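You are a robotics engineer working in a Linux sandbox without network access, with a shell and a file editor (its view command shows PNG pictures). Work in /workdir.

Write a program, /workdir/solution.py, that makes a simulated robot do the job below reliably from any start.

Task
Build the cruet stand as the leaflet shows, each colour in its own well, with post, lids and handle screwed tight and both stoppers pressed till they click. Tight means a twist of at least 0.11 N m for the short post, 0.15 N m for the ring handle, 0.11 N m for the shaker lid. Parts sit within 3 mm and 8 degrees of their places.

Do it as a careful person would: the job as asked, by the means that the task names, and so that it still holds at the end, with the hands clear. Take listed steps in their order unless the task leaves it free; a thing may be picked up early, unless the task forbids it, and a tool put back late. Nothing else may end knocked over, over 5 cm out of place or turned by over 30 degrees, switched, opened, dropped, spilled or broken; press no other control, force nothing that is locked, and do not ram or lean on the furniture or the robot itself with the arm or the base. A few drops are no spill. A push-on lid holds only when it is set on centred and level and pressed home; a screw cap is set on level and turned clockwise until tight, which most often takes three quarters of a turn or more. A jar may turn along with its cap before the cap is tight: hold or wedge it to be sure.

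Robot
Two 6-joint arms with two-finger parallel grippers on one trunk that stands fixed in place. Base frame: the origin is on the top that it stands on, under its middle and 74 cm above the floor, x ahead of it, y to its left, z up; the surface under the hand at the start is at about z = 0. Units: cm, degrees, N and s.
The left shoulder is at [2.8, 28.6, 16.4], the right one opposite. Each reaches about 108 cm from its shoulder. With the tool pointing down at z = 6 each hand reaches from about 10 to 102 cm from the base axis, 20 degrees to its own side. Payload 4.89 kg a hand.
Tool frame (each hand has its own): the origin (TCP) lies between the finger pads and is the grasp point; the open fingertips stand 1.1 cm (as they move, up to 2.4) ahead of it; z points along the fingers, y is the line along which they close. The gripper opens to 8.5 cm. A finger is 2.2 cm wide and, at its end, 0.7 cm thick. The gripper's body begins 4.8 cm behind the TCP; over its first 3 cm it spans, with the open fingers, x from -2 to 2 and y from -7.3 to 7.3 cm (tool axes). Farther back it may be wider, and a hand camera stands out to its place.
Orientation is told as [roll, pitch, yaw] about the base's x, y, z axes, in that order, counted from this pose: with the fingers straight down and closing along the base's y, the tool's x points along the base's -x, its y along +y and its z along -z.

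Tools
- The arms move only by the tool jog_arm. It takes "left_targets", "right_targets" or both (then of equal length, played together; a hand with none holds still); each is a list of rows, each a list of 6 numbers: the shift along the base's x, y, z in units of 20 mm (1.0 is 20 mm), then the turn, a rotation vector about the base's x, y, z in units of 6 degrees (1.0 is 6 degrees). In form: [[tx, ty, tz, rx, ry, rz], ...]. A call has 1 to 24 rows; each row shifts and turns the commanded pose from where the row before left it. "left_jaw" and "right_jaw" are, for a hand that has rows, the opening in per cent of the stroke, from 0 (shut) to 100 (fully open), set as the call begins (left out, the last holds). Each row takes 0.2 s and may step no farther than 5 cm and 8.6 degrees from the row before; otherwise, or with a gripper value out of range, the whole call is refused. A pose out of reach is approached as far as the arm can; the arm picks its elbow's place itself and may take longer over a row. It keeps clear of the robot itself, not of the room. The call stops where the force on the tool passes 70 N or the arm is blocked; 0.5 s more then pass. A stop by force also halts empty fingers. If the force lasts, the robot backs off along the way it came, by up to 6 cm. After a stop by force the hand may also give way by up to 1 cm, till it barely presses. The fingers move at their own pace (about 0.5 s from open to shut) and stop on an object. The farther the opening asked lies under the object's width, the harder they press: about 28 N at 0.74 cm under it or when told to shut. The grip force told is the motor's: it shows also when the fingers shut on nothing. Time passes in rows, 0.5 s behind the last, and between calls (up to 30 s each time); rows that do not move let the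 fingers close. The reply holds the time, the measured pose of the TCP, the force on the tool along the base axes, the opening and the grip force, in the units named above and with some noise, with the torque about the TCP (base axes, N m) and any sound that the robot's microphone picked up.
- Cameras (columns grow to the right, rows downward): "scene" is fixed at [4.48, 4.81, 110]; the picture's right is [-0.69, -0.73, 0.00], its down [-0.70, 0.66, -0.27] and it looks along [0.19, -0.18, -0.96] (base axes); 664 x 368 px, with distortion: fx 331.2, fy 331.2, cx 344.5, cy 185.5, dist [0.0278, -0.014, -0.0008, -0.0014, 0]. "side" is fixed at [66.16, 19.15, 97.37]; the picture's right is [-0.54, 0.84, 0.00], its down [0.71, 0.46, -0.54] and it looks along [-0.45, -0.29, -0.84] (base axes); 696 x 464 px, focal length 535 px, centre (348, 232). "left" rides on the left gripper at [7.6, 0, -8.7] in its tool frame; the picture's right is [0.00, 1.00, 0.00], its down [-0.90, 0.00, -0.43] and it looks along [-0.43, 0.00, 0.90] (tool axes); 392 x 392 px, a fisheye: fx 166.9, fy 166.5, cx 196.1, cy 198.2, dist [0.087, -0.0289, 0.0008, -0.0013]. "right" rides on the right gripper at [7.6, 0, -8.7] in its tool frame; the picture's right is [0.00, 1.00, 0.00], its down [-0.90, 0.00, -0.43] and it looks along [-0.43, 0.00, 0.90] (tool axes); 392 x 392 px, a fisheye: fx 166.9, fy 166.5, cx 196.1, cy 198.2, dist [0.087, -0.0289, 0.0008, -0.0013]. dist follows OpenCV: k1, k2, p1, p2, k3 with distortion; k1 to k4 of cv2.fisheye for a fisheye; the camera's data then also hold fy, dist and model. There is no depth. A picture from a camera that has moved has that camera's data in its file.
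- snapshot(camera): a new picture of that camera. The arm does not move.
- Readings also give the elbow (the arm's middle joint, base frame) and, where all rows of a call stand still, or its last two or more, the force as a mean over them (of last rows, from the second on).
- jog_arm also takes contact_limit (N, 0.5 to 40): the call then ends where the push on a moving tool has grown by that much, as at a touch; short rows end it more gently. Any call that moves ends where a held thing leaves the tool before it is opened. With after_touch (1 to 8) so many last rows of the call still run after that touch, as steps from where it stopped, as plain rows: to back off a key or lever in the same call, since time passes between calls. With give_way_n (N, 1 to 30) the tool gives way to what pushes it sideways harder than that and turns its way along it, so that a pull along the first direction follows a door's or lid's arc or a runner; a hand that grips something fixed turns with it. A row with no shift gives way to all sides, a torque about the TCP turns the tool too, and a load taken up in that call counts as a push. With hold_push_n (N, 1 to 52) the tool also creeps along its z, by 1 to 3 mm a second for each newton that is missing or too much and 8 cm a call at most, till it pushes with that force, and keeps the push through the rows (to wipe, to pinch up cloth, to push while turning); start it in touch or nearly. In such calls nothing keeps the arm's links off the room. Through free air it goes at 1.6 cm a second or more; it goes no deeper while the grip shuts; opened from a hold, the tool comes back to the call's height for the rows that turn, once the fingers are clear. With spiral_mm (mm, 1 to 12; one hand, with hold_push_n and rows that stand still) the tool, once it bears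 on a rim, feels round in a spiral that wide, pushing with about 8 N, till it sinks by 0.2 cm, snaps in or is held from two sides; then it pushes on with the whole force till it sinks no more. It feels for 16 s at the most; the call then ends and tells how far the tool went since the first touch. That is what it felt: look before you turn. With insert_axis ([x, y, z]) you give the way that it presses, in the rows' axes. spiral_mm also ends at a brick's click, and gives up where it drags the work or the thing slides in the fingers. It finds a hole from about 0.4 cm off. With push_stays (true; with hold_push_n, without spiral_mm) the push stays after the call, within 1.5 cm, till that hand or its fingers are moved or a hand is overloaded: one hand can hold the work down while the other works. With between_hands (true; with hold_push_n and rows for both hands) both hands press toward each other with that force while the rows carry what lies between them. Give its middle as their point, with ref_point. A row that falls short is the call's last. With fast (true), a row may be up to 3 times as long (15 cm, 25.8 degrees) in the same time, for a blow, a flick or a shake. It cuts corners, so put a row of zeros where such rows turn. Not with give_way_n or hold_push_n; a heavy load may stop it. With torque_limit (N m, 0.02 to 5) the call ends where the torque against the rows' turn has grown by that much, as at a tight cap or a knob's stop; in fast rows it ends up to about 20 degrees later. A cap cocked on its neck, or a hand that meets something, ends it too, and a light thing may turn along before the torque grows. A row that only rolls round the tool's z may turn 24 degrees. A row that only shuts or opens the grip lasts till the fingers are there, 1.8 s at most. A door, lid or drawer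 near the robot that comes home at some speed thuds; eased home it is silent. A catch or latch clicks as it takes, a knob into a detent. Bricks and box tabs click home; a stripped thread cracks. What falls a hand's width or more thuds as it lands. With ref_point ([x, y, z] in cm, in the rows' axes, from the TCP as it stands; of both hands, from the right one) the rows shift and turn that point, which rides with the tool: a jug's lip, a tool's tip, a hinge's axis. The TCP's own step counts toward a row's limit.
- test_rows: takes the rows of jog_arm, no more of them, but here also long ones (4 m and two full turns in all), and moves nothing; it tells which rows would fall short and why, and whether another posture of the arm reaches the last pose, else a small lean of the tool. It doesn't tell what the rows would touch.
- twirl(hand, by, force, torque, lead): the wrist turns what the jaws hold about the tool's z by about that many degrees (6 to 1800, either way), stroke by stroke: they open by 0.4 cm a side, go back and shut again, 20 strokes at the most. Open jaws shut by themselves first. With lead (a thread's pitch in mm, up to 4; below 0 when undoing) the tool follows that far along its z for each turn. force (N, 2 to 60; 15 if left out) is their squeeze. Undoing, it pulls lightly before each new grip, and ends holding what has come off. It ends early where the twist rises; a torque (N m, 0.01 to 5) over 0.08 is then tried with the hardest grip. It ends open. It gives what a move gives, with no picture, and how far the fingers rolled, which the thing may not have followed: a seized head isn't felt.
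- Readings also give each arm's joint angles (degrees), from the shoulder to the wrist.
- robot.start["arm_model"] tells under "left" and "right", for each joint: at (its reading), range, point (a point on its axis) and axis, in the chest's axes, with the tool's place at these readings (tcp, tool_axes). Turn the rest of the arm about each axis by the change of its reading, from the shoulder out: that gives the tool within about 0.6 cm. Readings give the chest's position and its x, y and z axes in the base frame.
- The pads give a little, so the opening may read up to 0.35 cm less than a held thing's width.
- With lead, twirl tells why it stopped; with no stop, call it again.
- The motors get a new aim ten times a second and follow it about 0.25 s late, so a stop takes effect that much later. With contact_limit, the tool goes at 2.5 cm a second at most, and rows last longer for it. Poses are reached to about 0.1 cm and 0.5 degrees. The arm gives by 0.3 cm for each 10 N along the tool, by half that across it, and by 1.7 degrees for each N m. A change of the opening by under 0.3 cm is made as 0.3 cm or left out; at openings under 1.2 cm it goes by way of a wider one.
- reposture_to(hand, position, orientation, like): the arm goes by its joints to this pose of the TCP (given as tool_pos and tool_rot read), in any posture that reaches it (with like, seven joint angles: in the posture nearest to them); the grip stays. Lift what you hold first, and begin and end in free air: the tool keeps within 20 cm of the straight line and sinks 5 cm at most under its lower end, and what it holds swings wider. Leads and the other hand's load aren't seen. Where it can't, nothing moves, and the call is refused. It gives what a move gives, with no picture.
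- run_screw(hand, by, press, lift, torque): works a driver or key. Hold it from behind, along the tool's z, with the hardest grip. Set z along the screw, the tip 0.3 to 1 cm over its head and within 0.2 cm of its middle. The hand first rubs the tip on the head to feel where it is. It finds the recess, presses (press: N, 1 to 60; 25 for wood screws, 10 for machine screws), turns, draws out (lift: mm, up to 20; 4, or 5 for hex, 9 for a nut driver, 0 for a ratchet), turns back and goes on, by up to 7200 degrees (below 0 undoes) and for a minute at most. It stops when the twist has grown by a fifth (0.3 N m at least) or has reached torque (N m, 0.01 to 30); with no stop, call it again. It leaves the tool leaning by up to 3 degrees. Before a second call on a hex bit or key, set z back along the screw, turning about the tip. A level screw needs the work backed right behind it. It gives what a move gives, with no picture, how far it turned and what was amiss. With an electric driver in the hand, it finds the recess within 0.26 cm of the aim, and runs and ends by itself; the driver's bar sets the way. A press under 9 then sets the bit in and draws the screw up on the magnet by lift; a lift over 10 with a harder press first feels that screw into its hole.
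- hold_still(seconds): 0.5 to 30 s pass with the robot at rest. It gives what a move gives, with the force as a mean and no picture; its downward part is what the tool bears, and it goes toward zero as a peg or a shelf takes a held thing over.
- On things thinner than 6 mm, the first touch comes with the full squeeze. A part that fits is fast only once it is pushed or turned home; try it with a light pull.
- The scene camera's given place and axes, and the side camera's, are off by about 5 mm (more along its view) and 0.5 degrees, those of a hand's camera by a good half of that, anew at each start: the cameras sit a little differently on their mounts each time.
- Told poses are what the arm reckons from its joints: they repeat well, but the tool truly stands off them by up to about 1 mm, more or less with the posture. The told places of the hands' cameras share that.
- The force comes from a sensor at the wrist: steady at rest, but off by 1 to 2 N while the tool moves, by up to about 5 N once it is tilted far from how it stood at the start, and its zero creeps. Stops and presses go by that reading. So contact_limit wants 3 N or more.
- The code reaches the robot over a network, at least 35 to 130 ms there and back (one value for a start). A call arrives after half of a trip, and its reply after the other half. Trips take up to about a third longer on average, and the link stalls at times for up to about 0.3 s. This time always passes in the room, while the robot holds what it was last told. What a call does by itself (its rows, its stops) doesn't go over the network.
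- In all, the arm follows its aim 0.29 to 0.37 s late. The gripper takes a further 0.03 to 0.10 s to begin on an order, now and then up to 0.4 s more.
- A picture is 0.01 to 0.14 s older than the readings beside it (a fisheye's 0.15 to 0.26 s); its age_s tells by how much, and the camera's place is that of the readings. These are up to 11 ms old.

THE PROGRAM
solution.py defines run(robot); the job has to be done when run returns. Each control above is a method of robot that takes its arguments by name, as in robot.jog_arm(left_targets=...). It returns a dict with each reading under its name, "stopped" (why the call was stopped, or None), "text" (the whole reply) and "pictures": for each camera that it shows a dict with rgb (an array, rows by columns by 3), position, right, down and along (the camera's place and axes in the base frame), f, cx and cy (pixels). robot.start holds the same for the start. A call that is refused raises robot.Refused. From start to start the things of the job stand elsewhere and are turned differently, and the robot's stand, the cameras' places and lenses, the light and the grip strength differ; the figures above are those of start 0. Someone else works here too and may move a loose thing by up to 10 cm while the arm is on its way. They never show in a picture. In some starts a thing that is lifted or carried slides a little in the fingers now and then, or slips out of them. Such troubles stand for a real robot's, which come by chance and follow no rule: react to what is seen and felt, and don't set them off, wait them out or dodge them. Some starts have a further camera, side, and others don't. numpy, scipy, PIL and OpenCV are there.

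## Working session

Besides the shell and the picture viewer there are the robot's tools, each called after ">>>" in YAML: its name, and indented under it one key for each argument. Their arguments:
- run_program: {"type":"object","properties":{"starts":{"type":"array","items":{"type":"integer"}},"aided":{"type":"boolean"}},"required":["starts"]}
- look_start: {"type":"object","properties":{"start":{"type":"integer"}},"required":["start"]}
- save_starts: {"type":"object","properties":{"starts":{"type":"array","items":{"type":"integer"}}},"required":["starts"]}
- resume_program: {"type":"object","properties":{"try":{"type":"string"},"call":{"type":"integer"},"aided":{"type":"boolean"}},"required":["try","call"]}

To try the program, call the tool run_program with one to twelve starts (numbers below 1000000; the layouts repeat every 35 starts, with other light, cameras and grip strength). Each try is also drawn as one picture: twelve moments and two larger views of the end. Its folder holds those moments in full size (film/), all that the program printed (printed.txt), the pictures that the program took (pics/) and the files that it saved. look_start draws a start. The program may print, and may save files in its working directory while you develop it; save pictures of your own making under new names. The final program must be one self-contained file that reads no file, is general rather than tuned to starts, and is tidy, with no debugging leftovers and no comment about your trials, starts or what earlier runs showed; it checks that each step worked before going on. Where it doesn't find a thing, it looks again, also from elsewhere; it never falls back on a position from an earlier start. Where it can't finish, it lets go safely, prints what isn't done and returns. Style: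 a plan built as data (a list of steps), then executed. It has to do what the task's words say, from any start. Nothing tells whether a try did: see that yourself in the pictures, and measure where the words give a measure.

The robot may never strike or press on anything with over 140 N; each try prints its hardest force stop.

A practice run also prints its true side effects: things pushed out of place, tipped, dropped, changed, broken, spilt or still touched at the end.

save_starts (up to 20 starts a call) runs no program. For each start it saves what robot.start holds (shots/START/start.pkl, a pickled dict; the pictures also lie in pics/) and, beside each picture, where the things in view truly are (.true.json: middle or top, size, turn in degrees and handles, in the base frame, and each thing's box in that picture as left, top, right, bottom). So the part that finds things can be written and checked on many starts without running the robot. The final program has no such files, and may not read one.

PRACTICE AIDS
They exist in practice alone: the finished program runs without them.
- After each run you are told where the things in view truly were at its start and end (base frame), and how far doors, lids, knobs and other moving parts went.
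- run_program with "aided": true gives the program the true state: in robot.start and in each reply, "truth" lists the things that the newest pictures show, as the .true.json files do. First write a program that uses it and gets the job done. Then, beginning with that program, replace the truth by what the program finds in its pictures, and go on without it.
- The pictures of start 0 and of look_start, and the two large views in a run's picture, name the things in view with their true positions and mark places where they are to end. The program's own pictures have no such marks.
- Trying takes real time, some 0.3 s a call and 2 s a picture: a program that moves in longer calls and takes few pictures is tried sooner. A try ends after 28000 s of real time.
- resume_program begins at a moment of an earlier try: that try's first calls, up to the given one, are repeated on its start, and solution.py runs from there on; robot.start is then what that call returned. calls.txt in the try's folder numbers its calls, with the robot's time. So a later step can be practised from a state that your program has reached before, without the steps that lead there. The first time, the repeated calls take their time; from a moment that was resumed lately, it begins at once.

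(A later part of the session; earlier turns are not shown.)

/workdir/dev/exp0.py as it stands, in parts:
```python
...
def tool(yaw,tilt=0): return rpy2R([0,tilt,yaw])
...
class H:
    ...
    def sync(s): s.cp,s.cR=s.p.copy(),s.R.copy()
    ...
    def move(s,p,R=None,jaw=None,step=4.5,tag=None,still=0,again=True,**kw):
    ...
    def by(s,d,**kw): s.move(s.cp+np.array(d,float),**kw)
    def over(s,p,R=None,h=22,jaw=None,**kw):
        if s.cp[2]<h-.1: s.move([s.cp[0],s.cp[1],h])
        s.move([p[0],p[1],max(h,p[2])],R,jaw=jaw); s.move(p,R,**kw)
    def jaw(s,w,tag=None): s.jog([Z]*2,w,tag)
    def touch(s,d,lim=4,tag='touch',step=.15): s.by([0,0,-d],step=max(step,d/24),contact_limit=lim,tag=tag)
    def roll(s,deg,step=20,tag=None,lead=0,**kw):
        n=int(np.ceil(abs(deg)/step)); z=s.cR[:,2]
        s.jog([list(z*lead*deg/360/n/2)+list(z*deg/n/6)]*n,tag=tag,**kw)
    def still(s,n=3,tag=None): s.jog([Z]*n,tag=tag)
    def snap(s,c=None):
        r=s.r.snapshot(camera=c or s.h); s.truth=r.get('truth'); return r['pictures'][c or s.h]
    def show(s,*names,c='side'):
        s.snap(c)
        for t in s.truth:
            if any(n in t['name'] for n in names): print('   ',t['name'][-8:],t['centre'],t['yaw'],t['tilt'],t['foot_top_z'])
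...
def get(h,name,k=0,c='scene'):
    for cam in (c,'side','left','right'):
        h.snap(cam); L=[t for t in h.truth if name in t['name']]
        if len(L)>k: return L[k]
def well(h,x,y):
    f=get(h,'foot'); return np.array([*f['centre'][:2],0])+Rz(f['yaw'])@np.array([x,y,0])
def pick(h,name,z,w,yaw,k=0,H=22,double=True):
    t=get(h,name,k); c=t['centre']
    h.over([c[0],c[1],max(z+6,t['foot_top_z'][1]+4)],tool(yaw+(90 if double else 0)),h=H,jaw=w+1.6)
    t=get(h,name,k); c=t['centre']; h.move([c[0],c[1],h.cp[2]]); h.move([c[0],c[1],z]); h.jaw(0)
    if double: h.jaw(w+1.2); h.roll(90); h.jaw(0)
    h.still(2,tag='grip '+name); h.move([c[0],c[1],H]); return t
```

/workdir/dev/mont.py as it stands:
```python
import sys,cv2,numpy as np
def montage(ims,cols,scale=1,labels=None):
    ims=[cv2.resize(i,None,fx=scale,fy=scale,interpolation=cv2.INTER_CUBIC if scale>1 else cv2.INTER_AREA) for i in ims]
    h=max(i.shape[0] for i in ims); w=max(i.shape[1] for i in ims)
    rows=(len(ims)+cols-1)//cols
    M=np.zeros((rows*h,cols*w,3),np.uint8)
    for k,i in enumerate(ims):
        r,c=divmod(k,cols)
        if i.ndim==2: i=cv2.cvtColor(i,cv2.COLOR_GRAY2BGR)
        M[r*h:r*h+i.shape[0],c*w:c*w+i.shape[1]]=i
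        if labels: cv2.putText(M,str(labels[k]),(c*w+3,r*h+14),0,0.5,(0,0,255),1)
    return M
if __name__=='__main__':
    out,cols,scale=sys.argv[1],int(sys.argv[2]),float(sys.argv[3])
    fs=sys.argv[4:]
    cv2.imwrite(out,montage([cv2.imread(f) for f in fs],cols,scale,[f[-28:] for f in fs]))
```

>>> resume_program:
  try: "011_start0"
  call: 314
  aided: true

```text
start 0: the program ran to its end; ended at 368 s after 65 calls; force stops 0; side effects: none; picture: runs/012_start0/film.png
truly, at the start (base frame, cm): cruet stand foot middle [32.1, -7.8, 1.6], turned -88.0 degrees; guard plate middle [33.3, -38.1, 0.9], turned 91.0 degrees; oil cruet middle [26.3, -52.3, 5.9], turned -41.0 degrees; vinegar cruet middle [18.0, 11.3, 5.9], turned -11.0 degrees; salt shaker middle [43.6, -21.8, 3.5], turned 21.0 degrees; pepper shaker middle [49.0, 5.9, 3.5], turned -46.0 degrees; toothpick cup middle [11.5, -24.4, 3.1], turned -57.0 degrees; short post middle [19.1, -9.9, 0.9], turned -156.0 degrees; ring handle middle [34.3, 7.9, 0.6], turned 60.0 degrees; shaker lid middle [42.2, -6.1, 0.9], turned 79.0 degrees; shaker lid middle [42.7, 1.4, 0.9], turned -152.0 degrees; cruet stopper middle [47.8, -6.2, 1.3], turned -176.0 degrees; cruet stopper middle [18.7, 2.6, 1.3], turned 33.0 degrees; leaflet middle [64.4, -3.1, 13.3], turned -87.0 degrees; parts block middle [43.0, 18.5, 1.2], turned -90.0 degrees
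truly, at the end (base frame, cm): cruet stand foot middle [32.0, -7.8, 1.6], turned -88.0 degrees; guard plate middle [32.0, -7.8, 5.6], turned -112.0 degrees; oil cruet middle [26.3, -52.3, 5.9], turned -41.0 degrees; vinegar cruet middle [18.0, 11.3, 5.9], turned -11.0 degrees; salt shaker middle [27.9, -4.8, 8.2], turned 22.0 degrees; pepper shaker middle [28.1, -11.1, 8.1], turned -44.0 degrees; toothpick cup middle [11.5, -24.4, 3.1], turned -57.0 degrees; short post middle [32.0, -7.8, 4.7], turned -37.0 degrees; ring handle middle [34.3, 7.9, 0.6], turned 60.0 degrees; shaker lid middle [42.2, -6.1, 0.9], turned 79.0 degrees; shaker lid middle [42.7, 1.4, 0.9], turned -152.0 degrees; cruet stopper middle [47.8, -6.2, 1.3], turned -176.0 degrees; cruet stopper middle [18.7, 2.6, 1.3], turned 33.0 degrees; parts block middle [43.0, 18.5, 1.2], turned -90.0 degrees; leaflet middle [64.4, -3.1, 13.3], turned -87.0 degrees
SHORT [ 11.5 -24.4  12.2] [11.56, -24.33, 18.61] [-0.1, 0.0, 109.8] F [0.3, -0.1, -0.3] T [0.02, 0.01, 0.03] w 4.4 0.0 q7 -83.7 right hand out of reach, approached as far as the arm can: row 1 (row 1: the arm would meet the robot's body; short by 3.2 cm and 0.0 degrees)
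SHORT [ 11.5 -24.4   6.2] [11.56, -24.33, 18.61] [0.0, 0.0, 109.8] F [0.3, -0.2, -0.2] T [0.03, 0.03, 0.03] w 4.4 0.0 q7 -83.7 right hand out of reach, approached as far as the arm can: row 1 (row 1: the arm would meet the robot's body; short by 4.1 cm and 0.0 degrees)
grip cup [11.52, -24.37, 18.6] [-0.1, 0.0, 110.3] F [-0.3, -0.3, -0.1] T [0.05, -0.05, 0.01] w 0.0 22.7 q7 -84.2 
hov [35.99, -7.69, 12.2] [-0.2, 0.0, 2.1] F [0.4, 0.4, -1.0] T [-0.06, -0.01, 0.02] w 0.0 22.5 q7 29.7 
    pick cup [11.5, -24.4, 3.1] -57.0 0 [0.0, 6.2]
touch [36.02, -7.71, 6.15] [-0.2, 0.1, 2.1] F [-0.4, 0.2, -0.3] T [-0.01, -0.09, 0.02] w 0.0 23.0 q7 29.7 
    rd plate [32.1, -7.8, 5.5] -88.0 0 [4.6, 6.4]
    pick cup [11.5, -24.4, 3.1] -57.0 0 [0.0, 6.2]
    pick cup [11.5, -24.4, 3.1] -57.0 0 [0.0, 6.2]
grip salt [43.49, -21.84, 6.76] [-0.2, 0.1, 0.1] F [0.4, 0.2, 0.2] T [-0.03, 0.03, 0.03] w 3.4 27.7 q7 9.9 
hov [28.3, -4.83, 12.75] [-0.2, 0.2, 2.2] F [0.4, 0.1, -1.6] T [0.04, 0.01, 0.05] w 3.4 27.9 q7 38.9 
    t shaker [28.3, -4.8, 9.5] 23.0 0 [6.0, 13.0]
touch [28.37, -4.82, 11.44] [-0.2, 0.2, 2.2] F [0.3, 0.0, 0.9] T [-0.03, -0.04, 0.04] w 3.4 27.7 q7 38.8 stopped in row 8 (right hand): the force on the tool changed by as much as was asked
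    rd plate [32.0, -7.8, 5.6] -113.0 5 [4.0, 7.2]
    t shaker [28.3, -4.8, 8.2] 23.0 0 [4.7, 11.7]
    t shaker [28.0, -4.6, 8.1] 21.0 5 [4.4, 11.7]
grip pepper [48.97, 5.91, 6.86] [0.2, -0.1, 0.1] F [-0.3, 0.0, 1.8] T [-0.06, 0.0, 0.02] w 3.4 27.7 q7 35.9 
hov [28.61, -11.03, 12.86] [0.0, -0.2, 2.0] F [-0.2, 0.6, -1.3] T [-0.08, -0.07, 0.03] w 3.4 27.7 q7 31.5 
    r shaker [28.6, -11.0, 9.5] -44.0 0 [6.0, 13.0]
touch [28.63, -11.05, 11.65] [-0.1, -0.2, 2.0] F [-0.1, 0.2, -0.5] T [-0.05, -0.01, 0.03] w 3.4 28.2 q7 31.4 stopped in row 7 (right hand): the force on the tool changed by as much as was asked
    rd plate [32.0, -7.8, 5.6] -112.0 5 [3.9, 7.3]
    r shaker [28.6, -11.0, 8.3] -44.0 0 [4.8, 11.8]
    r shaker [28.1, -11.1, 8.1] -44.0 5 [4.4, 11.8]
```

```bash
cd /workdir; cat dev/exp0.py > solution.py; cat >> solution.py <<'E'
def run(robot):
    L=H(robot,'left'); R=H(robot,'right')
    R.move([45,-40,25],tool(0)); R.move([30,-80,25],tool(-45))
    h=L; h.move([35,0,25],tool(-45))
    for name,xy,z,w in (('cup',(0,4.0),6.2,2.8),('salt',(-3.15,-3.5),6.8,3.4),('pepper',(3.15,-3.5),6.8,3.4)):
        pick(h,name,z,w,{'salt':-90,'cup':-90,'pepper':-90}[name],double=name!='pepper',H=20)
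        p=well(h,*xy); h.over([p[0],p[1],z+6],tool(-88),still=3,h=20); h.snap(); h.show(name)
        h.touch(6,step=.25); h.show(name,'plate'); h.jaw(w+1); h.by([0,0,10]); h.show(name)
    h.still(); h.snap()
E
```

```text
(no output)
```

>>> resume_program:
  try: "011_start0"
  call: 314
  aided: true

```text
start 0: the program ran to its end; ended at 382 s after 70 calls; force stops 0; side effects: none; picture: runs/013_start0/film.png
truly, at the start (base frame, cm): cruet stand foot middle [32.1, -7.8, 1.6], turned -88.0 degrees; guard plate middle [33.3, -38.1, 0.9], turned 91.0 degrees; oil cruet middle [26.3, -52.3, 5.9], turned -41.0 degrees; vinegar cruet middle [18.0, 11.3, 5.9], turned -11.0 degrees; salt shaker middle [43.6, -21.8, 3.5], turned 21.0 degrees; pepper shaker middle [49.0, 5.9, 3.5], turned -46.0 degrees; toothpick cup middle [11.5, -24.4, 3.1], turned -57.0 degrees; short post middle [19.1, -9.9, 0.9], turned -156.0 degrees; ring handle middle [34.3, 7.9, 0.6], turned 60.0 degrees; shaker lid middle [42.2, -6.1, 0.9], turned 79.0 degrees; shaker lid middle [42.7, 1.4, 0.9], turned -152.0 degrees; cruet stopper middle [47.8, -6.2, 1.3], turned -176.0 degrees; cruet stopper middle [18.7, 2.6, 1.3], turned 33.0 degrees; leaflet middle [64.4, -3.1, 13.3], turned -87.0 degrees; parts block middle [43.0, 18.5, 1.2], turned -90.0 degrees
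truly, at the end (base frame, cm): cruet stand foot middle [32.0, -7.8, 1.6], turned -88.0 degrees; guard plate middle [32.0, -7.8, 5.5], turned -87.0 degrees; oil cruet middle [26.3, -52.3, 5.9], turned -41.0 degrees; vinegar cruet middle [18.0, 11.3, 5.9], turned -11.0 degrees; salt shaker middle [28.3, -4.7, 4.7], turned 19.0 degrees; pepper shaker middle [28.6, -11.2, 4.7], turned -45.0 degrees; toothpick cup middle [36.0, -7.7, 4.3], turned -55.0 degrees; ring handle middle [34.3, 7.9, 0.6], turned 60.0 degrees; shaker lid middle [42.2, -6.1, 0.9], turned 79.0 degrees; shaker lid middle [42.7, 1.4, 0.9], turned -152.0 degrees; cruet stopper middle [47.8, -6.2, 1.3], turned -176.0 degrees; cruet stopper middle [18.7, 2.6, 1.3], turned 33.0 degrees; chocolate pantograph middle [23.5, -94.0, 3.3], turned -90.0 degrees; gingerbread end wall middle [35.0, -98.5, 5.3], turned -90.0 degrees; biscuit holder middle [23.5, -94.0, 1.0], turned -90.0 degrees; biscuit holder middle [35.0, -104.5, 1.1], turned -90.0 degrees
grip cup [11.44, -24.4, 6.22] [-0.2, 0.0, -90.2] F [-0.4, -0.0, 0.3] T [-0.02, -0.04, 0.01] w 2.81 27.9 q7 -16.5 
    pick cup [36.1, -7.7, 9.1] -55.0 0 [6.0, 12.2]
touch [36.07, -7.68, 7.41] [0.1, 0.1, -87.9] F [0.1, 0.0, 0.9] T [0.0, -0.03, 0.01] w 2.81 27.3 q7 -42.3 stopped in row 21 (left hand): the force on the tool changed by as much as was asked
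    rd plate [32.1, -7.8, 5.5] -88.0 0 [4.6, 6.4]
    pick cup [36.1, -7.7, 4.3] -55.0 0 [1.2, 7.4]
    pick cup [36.0, -7.6, 4.3] -55.0 0 [1.2, 7.4]
grip salt [43.49, -21.78, 6.79] [-0.1, -0.3, -90.2] F [0.0, 0.1, 0.5] T [-0.01, 0.01, 0.01] w 3.4 27.2 q7 -41.2 
    t shaker [28.3, -4.7, 9.5] 23.0 0 [6.0, 13.0]
touch [28.31, -4.72, 7.98] [-0.1, -0.3, -88.2] F [-0.2, 0.3, 0.6] T [-0.06, -0.02, 0.02] w 3.4 27.4 q7 -38.8 stopped in row 21 (left hand): the force on the tool changed by as much as was asked
    rd plate [32.0, -7.8, 5.5] -88.0 0 [4.6, 6.4]
    t shaker [28.3, -4.7, 4.7] 19.0 0 [1.2, 8.2]
    t shaker [28.3, -4.7, 4.7] 19.0 0 [1.2, 8.2]
grip pepper [48.97, 5.89, 6.82] [0.2, 0.3, -90.0] F [0.0, 0.4, 0.4] T [-0.09, 0.01, 0.0] w 3.4 27.5 q7 -63.6 
    r shaker [28.6, -11.1, 9.5] -44.0 0 [6.0, 13.0]
touch [28.59, -11.09, 8.53] [-0.1, 0.1, -88.0] F [-0.2, 0.1, -0.6] T [-0.01, 0.07, 0.02] w 3.4 27.9 q7 -34.5 stopped in row 19 (left hand): the force on the tool changed by as much as was asked
    rd plate [32.0, -7.8, 5.5] -87.0 0 [4.6, 6.4]
    r shaker [28.6, -11.2, 5.2] -44.0 0 [1.7, 8.7]
    r shaker [28.6, -11.2, 4.7] -45.0 0 [1.2, 8.2]
```

```bash
cd /workdir; d=$(ls -d runs/* | tail -1); tail -1 $d/calls.txt
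```

```text
384 381.7 s snapshot
```

```bash
cd /workdir; cat dev/exp0.py > solution.py; cat >> solution.py <<'E'
def run(robot):
    L=H(robot,'left'); R=H(robot,'right')
    h=L
    def rd(tag):
        h.snap('left'); t={x['name']:x for x in h.truth}
        lid=[x for x in h.truth if 'lid' in x['name'] and x['centre'][2]>3]
        extra=[l for l in h.last['text'].split('\n') if not l.startswith(('left','right','chest','clock'))]
        print(tag,h.last['left_tool_rot'][2],h.p[2],'F',h.F.round(0),'Tz',h.T[2],'salt',t.get('salt shaker',{}).get('yaw'),'lid',[(x['yaw'],x['centre'][2],x['tilt']) for x in lid],extra)
    pick(h,'lid',2.6,3.3,-90,H=16,k=1)
    c=get(h,'salt')['centre']
    h.move([c[0],c[1],16],tool(0)); h.roll(-85); h.move([c[0],c[1],11.5],still=3,tag='hov'); h.snap(); h.touch(3); rd('on')
    for i in range(14):
        h.roll(20,step=10,hold_push_n=5); rd('r')
E
```

```text
(no output)
```

>>> resume_program:
  try: "013_start0"
  call: 384
  aided: true

```text
start 0: the program ran to its end; ended at 419 s after 47 calls; force stops 0; side effects: cruet lid is still touched; picture: runs/014_start0/film.png
truly, at the start (base frame, cm): cruet stand foot middle [32.1, -7.8, 1.6], turned -88.0 degrees; guard plate middle [33.3, -38.1, 0.9], turned 91.0 degrees; oil cruet middle [26.3, -52.3, 5.9], turned -41.0 degrees; vinegar cruet middle [18.0, 11.3, 5.9], turned -11.0 degrees; salt shaker middle [43.6, -21.8, 3.5], turned 21.0 degrees; pepper shaker middle [49.0, 5.9, 3.5], turned -46.0 degrees; toothpick cup middle [11.5, -24.4, 3.1], turned -57.0 degrees; short post middle [19.1, -9.9, 0.9], turned -156.0 degrees; ring handle middle [34.3, 7.9, 0.6], turned 60.0 degrees; shaker lid middle [42.2, -6.1, 0.9], turned 79.0 degrees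; shaker lid middle [42.7, 1.4, 0.9], turned -152.0 degrees; cruet stopper middle [47.8, -6.2, 1.3], turned -176.0 degrees; cruet stopper middle [18.7, 2.6, 1.3], turned 33.0 degrees; leaflet middle [64.4, -3.1, 13.3], turned -87.0 degrees; parts block middle [43.0, 18.5, 1.2], turned -90.0 degrees
truly, at the end (base frame, cm): cruet stand foot middle [32.0, -7.8, 1.6], turned -88.0 degrees; guard plate middle [32.0, -7.8, 5.5], turned -88.0 degrees; oil cruet middle [26.3, -52.3, 5.9], turned -41.0 degrees; vinegar cruet middle [18.0, 11.3, 5.9], turned -11.0 degrees; salt shaker middle [28.3, -4.6, 4.7], turned 2.0 degrees; pepper shaker middle [28.6, -11.2, 4.7], turned -44.0 degrees; toothpick cup middle [36.0, -7.7, 4.3], turned -55.0 degrees; short post middle [32.0, -7.8, 4.7], turned -37.0 degrees; ring handle middle [34.3, 7.9, 0.6], turned 60.0 degrees; shaker lid middle [42.2, -6.1, 0.9], turned 79.0 degrees; shaker lid middle [28.3, -4.7, 8.3], turned 105.0 degrees; cruet stopper middle [47.8, -6.2, 1.3], turned -176.0 degrees; cruet stopper middle [18.7, 2.6, 1.3], turned 33.0 degrees; chocolate pantograph middle [23.5, -94.0, 3.3], turned -90.0 degrees; gingerbread end wall middle [35.0, -98.5, 5.3], turned -90.0 degrees; biscuit holder middle [23.5, -94.0, 1.0], turned -90.0 degrees
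grip lid [42.65, 1.37, 2.57] [0.2, 0.0, -90.0] F [0.1, 0.2, 0.2] T [-0.04, -0.02, 0.02] w 3.28 27.7 q7 -56.2 
hov [28.29, -4.7, 11.48] [0.2, 0.0, 84.8] F [0.2, -0.2, -0.1] T [-0.02, 0.02, 0.02] w 3.28 27.3 q7 134.2 
touch [28.31, -4.71, 10.24] [0.3, 0.0, 84.8] F [0.1, 0.1, 0.4] T [0.0, 0.06, 0.01] w 3.28 27.8 q7 134.2 stopped in row 11 (left hand): the force on the tool changed by as much as was asked
on 84.8 10.24 F [0. 0. 0.] Tz 0.01 salt 23.0 lid [(24.0, 8.5, 0)] ["stopped in row 11 (left hand): the force on the tool changed by as much as was asked; the commanded pose now lies on the row's line, as far along as the tool got"]
r 64.9 10.21 F [-1.  1.  8.] Tz 0.03 salt 18.0 lid [(4.0, 8.5, 0)] []
r 44.8 10.19 F [-0.  1.  5.] Tz 0.03 salt 17.0 lid [(-16.0, 8.5, 0)] []
r 25.0 10.18 F [-1.  1.  5.] Tz 0.03 salt 15.0 lid [(-36.0, 8.5, 0)] []
r 5.0 10.16 F [-0.  0.  4.] Tz 0.03 salt 14.0 lid [(-56.0, 8.5, 0)] []
r -15.1 10.16 F [-1. -0.  3.] Tz 0.02 salt 11.0 lid [(-76.0, 8.4, 1)] []
r -35.3 10.14 F [-1.  0.  3.] Tz 0.03 salt 9.0 lid [(-96.0, 8.4, 0)] []
r -55.2 10.13 F [-0.  0.  3.] Tz 0.02 salt 8.0 lid [(-116.0, 8.4, 1)] []
r -75.2 10.11 F [-0.  0.  3.] Tz 0.02 salt 7.0 lid [(-136.0, 8.4, 1)] []
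r -95.3 10.1 F [1. 1. 4.] Tz 0.02 salt 6.0 lid [(-156.0, 8.4, 1)] []
r -115.2 10.08 F [-0.  0.  4.] Tz 0.02 salt 5.0 lid [(-175.0, 8.4, 1)] []
r -135.2 10.06 F [0. 0. 3.] Tz 0.03 salt 4.0 lid [(165.0, 8.4, 1)] []
r -155.1 10.05 F [-1.  1.  6.] Tz 0.02 salt 4.0 lid [(145.0, 8.3, 1)] []
r -175.2 10.04 F [0. 0. 4.] Tz 0.03 salt 3.0 lid [(125.0, 8.3, 0)] []
r 164.8 10.02 F [1. 1. 4.] Tz 0.02 salt 2.0 lid [(105.0, 8.3, 0)] []
```

```bash
cd /workdir; d=$(ls -d runs/* | tail -1); tail -1 $d/calls.txt
```

```text
431 419.0 s snapshot
```

```bash
cd /workdir; cat dev/exp0.py > solution.py; cat >> solution.py <<'E'
def run(robot):
    L=H(robot,'left'); R=H(robot,'right')
    h=L
    def rd(tag):
        h.snap('left'); t={x['name']:x for x in h.truth}
        lid=[x for x in h.truth if 'lid' in x['name'] and x['centre'][2]>3]
        extra=[l[:60] for l in h.last['text'].split('\n') if not l.startswith(('left','right','chest','clock'))]
        print(tag,h.last['left_tool_rot'][2],h.p[2],'F',h.F.round(0),'Tz',h.T[2],'salt',t.get('salt shaker',{}).get('yaw'),'lid',[(x['yaw'],x['centre'][2],x['tilt']) for x in lid],extra)
    h.jaw(4.4); h.still(); h.sync(); h.by([0,0,.15]); h.roll(-300,step=23); h.jaw(0)
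    for F,n in ((8,9),(15,4),(22,4),(30,4),(40,4)):
      for i in range(n):
        h.roll(20 if F==8 else 7,step=10 if F==8 else 3.5,hold_push_n=F); rd('r%d'%F)
E
```

```text
(no output)
```

>>> resume_program:
  try: "014_start0"
  call: 431
  aided: true

```text
start 0: the program ran to its end; ended at 454 s after 55 calls; force stops 0; side effects: cruet salt is still touched; picture: runs/015_start0/film.png
truly, at the start (base frame, cm): cruet stand foot middle [32.1, -7.8, 1.6], turned -88.0 degrees; guard plate middle [33.3, -38.1, 0.9], turned 91.0 degrees; oil cruet middle [26.3, -52.3, 5.9], turned -41.0 degrees; vinegar cruet middle [18.0, 11.3, 5.9], turned -11.0 degrees; salt shaker middle [43.6, -21.8, 3.5], turned 21.0 degrees; pepper shaker middle [49.0, 5.9, 3.5], turned -46.0 degrees; toothpick cup middle [11.5, -24.4, 3.1], turned -57.0 degrees; short post middle [19.1, -9.9, 0.9], turned -156.0 degrees; ring handle middle [34.3, 7.9, 0.6], turned 60.0 degrees; shaker lid middle [42.2, -6.1, 0.9], turned 79.0 degrees; shaker lid middle [42.7, 1.4, 0.9], turned -152.0 degrees; cruet stopper middle [47.8, -6.2, 1.3], turned -176.0 degrees; cruet stopper middle [18.7, 2.6, 1.3], turned 33.0 degrees; leaflet middle [64.4, -3.1, 13.3], turned -87.0 degrees; parts block middle [43.0, 18.5, 1.2], turned -90.0 degrees
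truly, at the end (base frame, cm): cruet stand foot middle [32.0, -7.8, 1.6], turned -88.0 degrees; guard plate middle [32.0, -7.9, 5.5], turned -88.0 degrees; oil cruet middle [26.3, -52.3, 5.9], turned -41.0 degrees; vinegar cruet middle [18.0, 11.3, 5.9], turned -11.0 degrees; salt shaker middle [28.4, -4.8, 4.7], turned -30.0 degrees; pepper shaker middle [28.6, -11.2, 4.7], turned -44.0 degrees; toothpick cup middle [36.0, -7.7, 4.3], turned -55.0 degrees; short post middle [32.0, -7.8, 4.7], turned -37.0 degrees; ring handle middle [34.3, 7.9, 0.6], turned 60.0 degrees; shaker lid middle [42.2, -6.1, 0.9], turned 79.0 degrees; shaker lid middle [28.4, -4.8, 8.1], turned -159.0 degrees; cruet stopper middle [47.8, -6.2, 1.3], turned -176.0 degrees; cruet stopper middle [18.7, 2.6, 1.3], turned 33.0 degrees; chocolate pantograph middle [23.5, -94.0, 3.3], turned -90.0 degrees; gingerbread end wall middle [35.0, -98.5, 5.3], turned -90.0 degrees; parts block middle [43.0, 18.5, 1.2], turned -90.0 degrees
r8 85.2 9.84 F [-1.  2. 10.] Tz 0.01 salt 2.0 lid [(87.0, 8.3, 0)] []
r8 65.0 9.83 F [-1.  1.  8.] Tz 0.02 salt 2.0 lid [(67.0, 8.3, 0)] []
r8 45.1 9.81 F [-1.  1.  8.] Tz 0.02 salt 1.0 lid [(47.0, 8.2, 0)] []
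r8 25.0 9.79 F [-0.  0.  8.] Tz 0.02 salt 1.0 lid [(27.0, 8.2, 0)] []
r8 5.2 9.78 F [ 0. -0.  7.] Tz 0.03 salt 1.0 lid [(7.0, 8.2, 0)] []
r8 -14.9 9.76 F [ 0. -1.  8.] Tz 0.03 salt 0.0 lid [(-13.0, 8.2, 0)] []
r8 -35.0 9.74 F [0. 0. 8.] Tz 0.03 salt 0.0 lid [(-33.0, 8.2, 0)] []
r8 -54.9 9.73 F [0. 0. 8.] Tz 0.02 salt 0.0 lid [(-53.0, 8.2, 0)] []
r8 -74.8 9.71 F [-1.  1.  8.] Tz 0.02 salt -1.0 lid [(-73.0, 8.1, 0)] []
r15 -82.1 9.68 F [-1.  1. 15.] Tz 0.04 salt -1.0 lid [(-80.0, 8.1, 0)] []
r15 -89.0 9.67 F [-2.  1. 15.] Tz 0.03 salt -2.0 lid [(-87.0, 8.1, 0)] []
r15 -96.0 9.66 F [-2.  1. 15.] Tz 0.02 salt -2.0 lid [(-94.0, 8.1, 0)] []
r15 -102.9 9.65 F [-2.  1. 15.] Tz 0.02 salt -2.0 lid [(-100.0, 8.1, 0)] []
r22 -109.9 9.37 F [-2.  1. 15.] Tz 0.0 salt -2.0 lid [(-104.0, 8.1, 0)] []
r22 -116.8 9.18 F [-2.  1. 19.] Tz 0.07 salt -3.0 lid [(-109.0, 8.1, 0)] []
r22 -123.9 9.17 F [-1.  1. 22.] Tz 0.06 salt -4.0 lid [(-116.0, 8.1, 0)] []
r22 -130.7 9.15 F [-1.  1. 21.] Tz 0.08 salt -5.0 lid [(-123.0, 8.1, 0)] []
r30 -137.6 9.11 F [-2.  2. 28.] Tz 0.12 salt -7.0 lid [(-129.0, 8.1, 0)] []
r30 -144.7 9.05 F [-2.  2. 29.] Tz 0.15 salt -10.0 lid [(-135.0, 8.1, 1)] []
r30 -151.6 9.02 F [-2.  2. 29.] Tz 0.13 salt -15.0 lid [(-141.0, 8.1, 0)] []
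r30 -158.6 9.01 F [-3.  3. 32.] Tz 0.14 salt -21.0 lid [(-148.0, 8.1, 1)] []
r40 -165.6 8.9 F [-4.  4. 38.] Tz 0.17 salt -24.0 lid [(-152.0, 8.1, 1)] []
r40 -172.7 8.51 F [-2.  3. 29.] Tz 0.08 salt -25.0 lid [(-154.0, 8.1, 1)] []
r40 -179.8 8.04 F [-2.  2. 30.] Tz 0.11 salt -28.0 lid [(-157.0, 8.1, 0)] []
r40 173.0 7.52 F [-1.  2. 30.] Tz 0.12 salt -30.0 lid [(-159.0, 8.1, 0)] []
```

```bash
cd /workdir; d=$(ls -d runs/* | tail -1); tail -1 $d/calls.txt
```

```text
486 454.2 s snapshot
```

```bash
cd /workdir; cat dev/exp0.py > solution.py; cat >> solution.py <<'E'
def run(robot):
    L=H(robot,'left'); R=H(robot,'right')
    h=L
    def rd(tag):
        h.snap('left'); t={x['name']:x for x in h.truth}
        lid=[x for x in h.truth if 'lid' in x['name'] and x['centre'][2]>3]
        extra=[l[:60] for l in h.last['text'].split('\n') if not l.startswith(('left','right','chest','clock'))]
        print(tag,h.last['left_tool_rot'][2],h.p[2],h.w,'F',h.F.round(0),'Tz',h.T[2],'salt',t.get('salt shaker',{}).get('yaw'),'lid',[(x['yaw'],x['centre'][2],x['tilt']) for x in lid],extra)
    h.jaw(4.4); h.still(); h.sync(); h.by([0,0,2.6]); h.roll(-180,step=23); h.jaw(1.4); h.touch(2); rd('on')
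    for F,n in ((30,8),(45,14)):
      for i in range(n):
        h.roll(7,step=3.5,hold_push_n=F); rd('r%d'%F)
E
```

```text
(no output)
```

>>> resume_program:
  try: "015_start0"
  call: 462
  aided: true

```text
start 0: the program ran to its end; ended at 478 s after 52 calls; force stops 0; side effects: cruet lid is still touched; picture: runs/016_start0/film.png
truly, at the start (base frame, cm): cruet stand foot middle [32.1, -7.8, 1.6], turned -88.0 degrees; guard plate middle [33.3, -38.1, 0.9], turned 91.0 degrees; oil cruet middle [26.3, -52.3, 5.9], turned -41.0 degrees; vinegar cruet middle [18.0, 11.3, 5.9], turned -11.0 degrees; salt shaker middle [43.6, -21.8, 3.5], turned 21.0 degrees; pepper shaker middle [49.0, 5.9, 3.5], turned -46.0 degrees; toothpick cup middle [11.5, -24.4, 3.1], turned -57.0 degrees; short post middle [19.1, -9.9, 0.9], turned -156.0 degrees; ring handle middle [34.3, 7.9, 0.6], turned 60.0 degrees; shaker lid middle [42.2, -6.1, 0.9], turned 79.0 degrees; shaker lid middle [42.7, 1.4, 0.9], turned -152.0 degrees; cruet stopper middle [47.8, -6.2, 1.3], turned -176.0 degrees; cruet stopper middle [18.7, 2.6, 1.3], turned 33.0 degrees; leaflet middle [64.4, -3.1, 13.3], turned -87.0 degrees; parts block middle [43.0, 18.5, 1.2], turned -90.0 degrees
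truly, at the end (base frame, cm): cruet stand foot middle [32.1, -7.9, 1.6], turned -88.0 degrees; guard plate middle [32.2, -7.9, 5.5], turned -89.0 degrees; oil cruet middle [26.3, -52.3, 5.9], turned -41.0 degrees; vinegar cruet middle [18.0, 11.3, 5.9], turned -11.0 degrees; salt shaker middle [28.5, -4.8, 4.7], turned -35.0 degrees; pepper shaker middle [28.7, -11.3, 4.7], turned -44.0 degrees; toothpick cup middle [36.2, -7.8, 4.3], turned -55.0 degrees; ring handle middle [34.3, 7.9, 0.6], turned 60.0 degrees; shaker lid middle [42.2, -6.1, 0.9], turned 79.0 degrees; shaker lid middle [28.5, -4.8, 8.0], turned 149.0 degrees; cruet stopper middle [47.8, -6.2, 1.3], turned -176.0 degrees; cruet stopper middle [18.7, 2.6, 1.3], turned 33.0 degrees; chocolate pantograph middle [23.5, -94.0, 3.3], turned -90.0 degrees; gingerbread end wall middle [35.0, -98.5, 5.3], turned -90.0 degrees; biscuit holder middle [23.5, -94.0, 1.0], turned -90.0 degrees; parts block middle [43.0, 18.5, 1.2], turned -90.0 degrees
touch [28.42, -4.78, 11.42] [0.1, -0.6, 76.8] F [-0.1, -0.1, 0.5] T [0.01, 0.0, 0.02] w 1.4 0.1 q7 126.4 stopped in row 8 (left hand): the force on the tool changed by as much as was asked
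on 76.8 11.42 1.4 F [-0. -0.  0.] Tz 0.02 salt -2.0 lid [(-101.0, 8.1, 0)] ['stopped in row 8 (left hand): the force on the tool changed ']
r30 70.2 11.36 1.44 F [-1.  2. 24.] Tz 0.02 salt -2.0 lid [(-107.0, 8.1, 0)] []
r30 63.1 11.34 1.44 F [-3.  3. 29.] Tz 0.02 salt -3.0 lid [(-114.0, 8.1, 0)] []
r30 56.1 11.33 1.44 F [-4.  2. 30.] Tz 0.04 salt -3.0 lid [(-121.0, 8.1, 0)] []
r30 49.0 11.32 1.48 F [-3.  2. 29.] Tz 0.04 salt -3.0 lid [(-128.0, 8.1, 0)] []
r30 41.8 11.32 1.44 F [-3.  2. 29.] Tz 0.04 salt -3.0 lid [(-135.0, 8.1, 0)] []
r30 35.1 11.32 1.44 F [-2.  3. 29.] Tz 0.04 salt -3.0 lid [(-142.0, 8.1, 0)] []
r30 27.9 11.32 1.44 F [-4.  1. 30.] Tz 0.03 salt -3.0 lid [(-149.0, 8.1, 1)] []
r30 21.2 11.31 1.44 F [-4.  2. 29.] Tz 0.05 salt -3.0 lid [(-156.0, 8.1, 1)] []
r45 14.1 11.29 1.36 F [-5.  4. 45.] Tz 0.03 salt -4.0 lid [(-162.0, 8.0, 0)] []
r45 7.0 11.29 1.4 F [-6.  5. 45.] Tz 0.05 salt -5.0 lid [(-170.0, 8.0, 1)] []
r45 0.3 11.29 1.36 F [-7.  4. 44.] Tz 0.1 salt -6.0 lid [(-176.0, 8.0, 1)] []
r45 -6.9 11.28 1.36 F [-6.  3. 44.] Tz 0.13 salt -7.0 lid [(177.0, 8.0, 1)] []
r45 -13.7 11.28 1.36 F [-6.  4. 46.] Tz 0.16 salt -11.0 lid [(173.0, 8.0, 1)] []
r45 -20.6 11.28 1.36 F [-6.  4. 46.] Tz 0.16 salt -15.0 lid [(169.0, 8.0, 1)] []
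r45 -27.6 11.28 1.32 F [-6.  3. 46.] Tz 0.22 salt -19.0 lid [(165.0, 8.0, 1)] []
r45 -34.6 11.28 1.32 F [-7.  3. 45.] Tz 0.19 salt -22.0 lid [(162.0, 8.0, 1)] []
r45 -41.5 11.27 1.36 F [-6.  3. 45.] Tz 0.17 salt -24.0 lid [(160.0, 8.0, 1)] []
r45 -48.8 11.27 1.4 F [-5.  4. 45.] Tz 0.14 salt -27.0 lid [(157.0, 8.0, 1)] []
STOP [28.46, -5.06, 11.32] [0.1, 0.4, -55.2] F [0.1, -0.1, 2.9] T [-0.03, 0.03, -0.01] w 1.36 0.0 q7 -5.5 stopped in row 2 (left hand): the held thing left the tool
r45 -55.2 11.32 1.36 F [ 0. -0.  3.] Tz -0.01 salt -29.0 lid [(155.0, 8.1, 0)] ['stopped in row 2 (left hand): the held thing left the tool; ']
r45 -62.1 11.27 1.44 F [-4.  4. 31.] Tz 0.14 salt -31.0 lid [(153.0, 8.0, 1)] []
r45 -69.3 11.17 2.52 F [-4.  3. 38.] Tz -0.03 salt -33.0 lid [(151.0, 8.0, 0)] []
r45 -76.5 11.28 1.4 F [-6.  2. 47.] Tz 0.04 salt -35.0 lid [(149.0, 8.0, 0)] []
```

```bash
cd /workdir; d=$(ls -d runs/* | tail -1); tail -1 $d/calls.txt
```

```text
514 477.8 s snapshot
```

```bash
cd /workdir; cat dev/exp0.py > solution.py; cat >> solution.py <<'E'
def run(robot):
    L=H(robot,'left'); R=H(robot,'right')
    h=L
    def rd(tag):
        h.snap('right'); t={x['name']:x for x in h.truth}
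        lid=[x for x in h.truth if 'lid' in x['name'] and x['centre'][2]>3]
        extra=[l[:60] for l in h.last['text'].split('\n') if not l.startswith(('left','right','chest','clock'))]
        s=t.get('salt shaker',{}).get('yaw')
        print(tag,h.last['right_tool_rot'][2],h.p[2],'F',h.F.round(0),'Tz',h.T[2],'L',h.last['left_wrist_torque'][2],'salt',s,'rel',[(x['yaw']-s)%360 for x in lid if s is not None],extra)
    h.jaw(4.4); h.still(); h.sync(); h.by([0,0,12]); h.move([36,12,22],tool(-90)); 
    c=np.array(get(h,'salt')['centre']); c[2]=6.15
    T=tool(65,80); h.move([34,10,24],tool(0,10)); h.move([34,10,24],tool(65,40)); h.move([34,10,20],T,tag='tilted')
    p=c-T[:,2]*1.6
    h.move(p-T[:,2]*3+UP*5,jaw=5.0); h.move(p-T[:,2]*3); h.move(p,contact_limit=5,step=.5,tag='in'); h.jaw(0,'hold'); h.snap()
    h=R
    h.move([45,-40,25],tool(0)); h.move([c[0],c[1]-6,20],tool(65),jaw=4.6,tag='a'); h.move([c[0],c[1],16],tag='b'); h.move([c[0],c[1],10.15],tag='c'); h.jaw(0,'grip'); h.snap(); L.snap(); h.snap('side')
    for i in range(24):
        h.roll(10 if i<6 else 3,step=5); rd('r')
E
```

```text
(no output)
```

>>> resume_program:
  try: "015_start0"
  call: 462
  aided: true

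```text
start 0: the program ran to its end; ended at 493 s after 70 calls; force stops 0; side effects: cruet plate is still touched; cruet salt is still touched; cruet lid is still touched; picture: runs/017_start0/film.png
truly, at the start (base frame, cm): cruet stand foot middle [32.1, -7.8, 1.6], turned -88.0 degrees; guard plate middle [33.3, -38.1, 0.9], turned 91.0 degrees; oil cruet middle [26.3, -52.3, 5.9], turned -41.0 degrees; vinegar cruet middle [18.0, 11.3, 5.9], turned -11.0 degrees; salt shaker middle [43.6, -21.8, 3.5], turned 21.0 degrees; pepper shaker middle [49.0, 5.9, 3.5], turned -46.0 degrees; toothpick cup middle [11.5, -24.4, 3.1], turned -57.0 degrees; short post middle [19.1, -9.9, 0.9], turned -156.0 degrees; ring handle middle [34.3, 7.9, 0.6], turned 60.0 degrees; shaker lid middle [42.2, -6.1, 0.9], turned 79.0 degrees; shaker lid middle [42.7, 1.4, 0.9], turned -152.0 degrees; cruet stopper middle [47.8, -6.2, 1.3], turned -176.0 degrees; cruet stopper middle [18.7, 2.6, 1.3], turned 33.0 degrees; leaflet middle [64.4, -3.1, 13.3], turned -87.0 degrees; parts block middle [43.0, 18.5, 1.2], turned -90.0 degrees
truly, at the end (base frame, cm): cruet stand foot middle [32.0, -7.8, 1.6], turned -88.0 degrees; guard plate middle [32.0, -7.8, 5.5], turned -88.0 degrees; oil cruet middle [26.3, -52.3, 5.9], turned -41.0 degrees; vinegar cruet middle [18.0, 11.3, 5.9], turned -11.0 degrees; salt shaker middle [28.3, -4.8, 4.7], turned -3.0 degrees; pepper shaker middle [28.6, -11.2, 4.7], turned -44.0 degrees; toothpick cup middle [36.0, -7.7, 4.3], turned -55.0 degrees; short post middle [32.0, -7.8, 4.7], turned -37.0 degrees; ring handle middle [34.3, 7.9, 0.6], turned 60.0 degrees; shaker lid middle [42.2, -6.1, 0.9], turned 79.0 degrees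; shaker lid middle [28.3, -4.8, 8.1], turned -179.0 degrees; cruet stopper middle [47.8, -6.2, 1.3], turned -176.0 degrees; cruet stopper middle [18.7, 2.6, 1.3], turned 33.0 degrees; parts block middle [43.0, 18.5, 1.2], turned -90.0 degrees; leaflet middle [64.4, -3.1, 13.3], turned -87.0 degrees
tilted [33.96, 9.99, 19.97] [-3.2, 80.1, 62.1] F [0.2, -0.8, -2.7] T [-0.29, 0.1, 0.04] w 4.4 0.1 q7 16.4 
in [29.01, -3.32, 6.35] [-2.9, 80.2, 62.3] F [0.7, -1.0, -2.2] T [-0.27, 0.11, -0.03] w 5.0 0.1 q7 48.6 
hold [29.01, -3.3, 6.36] [-2.9, 80.2, 62.3] F [0.6, -1.2, -2.4] T [-0.29, 0.13, -0.01] w 3.4 27.3 q7 48.5 
a [28.26, -10.8, 20.08] [0.0, 0.0, 65.1] F [0.2, -0.3, -0.2] T [0.03, 0.01, 0.03] w 4.72 0.0 q7 -31.1 
b [28.35, -4.83, 16.06] [-0.1, 0.1, 65.0] F [0.0, 0.4, -0.3] T [-0.04, 0.0, 0.04] w 4.72 0.1 q7 -24.0 
c [28.34, -4.77, 10.25] [0.0, 0.0, 65.0] F [0.0, -0.2, -0.1] T [0.01, -0.02, 0.03] w 4.72 0.1 q7 -24.0 
grip [28.36, -4.8, 10.27] [0.3, -0.1, 65.1] F [-1.1, 0.7, -0.1] T [0.1, 0.0, 0.03] w 3.25 28.0 q7 -24.2 
r 55.1 10.26 F [-1. -0.  0.] Tz 0.06 L -0.04 salt -2.0 rel [251.0] []
r 45.1 10.25 F [-1. -0. -1.] Tz 0.06 L -0.07 salt -2.0 rel [241.0] []
r 35.2 10.25 F [-1.  0. -0.] Tz 0.04 L -0.03 salt -2.0 rel [231.0] []
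r 24.9 10.24 F [-0.  0. -0.] Tz 0.05 L -0.05 salt -2.0 rel [221.0] []
r 15.0 10.23 F [-1.  0. -0.] Tz 0.06 L -0.05 salt -2.0 rel [211.0] []
r 5.4 10.22 F [ 0.  0. -0.] Tz 0.13 L -0.11 salt -2.0 rel [202.0] []
r 2.4 10.22 F [-0. -1. -0.] Tz 0.15 L -0.13 salt -2.0 rel [199.0] []
r -0.6 10.22 F [-0. -0. -1.] Tz 0.17 L -0.16 salt -2.0 rel [196.0] []
r -3.6 10.21 F [-2. -0. -1.] Tz 0.2 L -0.23 salt -2.0 rel [193.0] []
r -6.6 10.21 F [-1. -0. -0.] Tz 0.2 L -0.22 salt -2.0 rel [190.0] []
r -9.7 10.2 F [-1. -0.  0.] Tz 0.22 L -0.22 salt -2.0 rel [187.0] []
r -12.6 10.2 F [-0. -0. -1.] Tz 0.25 L -0.28 salt -2.0 rel [184.0] []
r -15.1 10.19 F [-0. -1. -0.] Tz 0.44 L -0.47 salt -3.0 rel [184.0] []
r -18.6 10.2 F [ 1. -4. -0.] Tz 0.33 L -0.38 salt -3.0 rel [184.0] []
r -21.1 10.21 F [-0. -3. -0.] Tz 0.31 L -0.36 salt -3.0 rel [184.0] []
r -24.5 10.22 F [-1. -2. -0.] Tz 0.26 L -0.32 salt -2.0 rel [184.0] []
r -27.7 10.2 F [-1.  0. -1.] Tz 0.12 L -0.17 salt -2.0 rel [184.0] []
r -30.4 10.21 F [-0. -1. -0.] Tz 0.25 L -0.25 salt -2.0 rel [184.0] []
r -33.3 10.21 F [-0. -1. -0.] Tz 0.36 L -0.35 salt -3.0 rel [184.0] []
r -36.4 10.2 F [-1. -3.  0.] Tz 0.43 L -0.43 salt -3.0 rel [184.0] []
r -39.4 10.21 F [-1. -3.  0.] Tz 0.39 L -0.4 salt -3.0 rel [184.0] []
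r -42.4 10.21 F [-2. -2.  0.] Tz 0.31 L -0.31 salt -3.0 rel [184.0] []
r -45.6 10.21 F [-2. -3.  1.] Tz 0.27 L -0.25 salt -3.0 rel [184.0] []
r -48.8 10.21 F [-1. -0. -1.] Tz 0.23 L -0.19 salt -3.0 rel [184.0] []
```

```bash
cd /workdir; d=$(ls -d runs/* | tail -1); head -12 $d/printed.txt | cut -c1-300; tail -1 $d/calls.txt; cd $d/pics; python3 /workdir/dev/mont.py /workdir/tmp/m.png 3 1 $(ls *.png | tail -28 | head -4) ../film/11*
```

```text
tilted [33.96, 9.99, 19.97] [-3.2, 80.1, 62.1] F [0.2, -0.8, -2.7] T [-0.29, 0.1, 0.04] w 4.4 0.1 q7 16.4 
in [29.01, -3.32, 6.35] [-2.9, 80.2, 62.3] F [0.7, -1.0, -2.2] T [-0.27, 0.11, -0.03] w 5.0 0.1 q7 48.6 
hold [29.01, -3.3, 6.36] [-2.9, 80.2, 62.3] F [0.6, -1.2, -2.4] T [-0.29, 0.13, -0.01] w 3.4 27.3 q7 48.5 
a [28.26, -10.8, 20.08] [0.0, 0.0, 65.1] F [0.2, -0.3, -0.2] T [0.03, 0.01, 0.03] w 4.72 0.0 q7 -31.1 
b [28.35, -4.83, 16.06] [-0.1, 0.1, 65.0] F [0.0, 0.4, -0.3] T [-0.04, 0.0, 0.04] w 4.72 0.1 q7 -24.0 
c [28.34, -4.77, 10.25] [0.0, 0.0, 65.0] F [0.0, -0.2, -0.1] T [0.01, -0.02, 0.03] w 4.72 0.1 q7 -24.0 
grip [28.36, -4.8, 10.27] [0.3, -0.1, 65.1] F [-1.1, 0.7, -0.1] T [0.1, 0.0, 0.03] w 3.25 28.0 q7 -24.2 
r 55.1 10.26 F [-1. -0.  0.] Tz 0.06 L -0.04 salt -2.0 rel [251.0] []
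r 45.1 10.25 F [-1. -0. -1.] Tz 0.06 L -0.07 salt -2.0 rel [241.0] []
r 35.2 10.25 F [-1.  0. -0.] Tz 0.04 L -0.03 salt -2.0 rel [231.0] []
r 24.9 10.24 F [-0.  0. -0.] Tz 0.05 L -0.05 salt -2.0 rel [221.0] []
r 15.0 10.23 F [-1.  0. -0.] Tz 0.06 L -0.05 salt -2.0 rel [211.0] []
532 493.4 s snapshot
```

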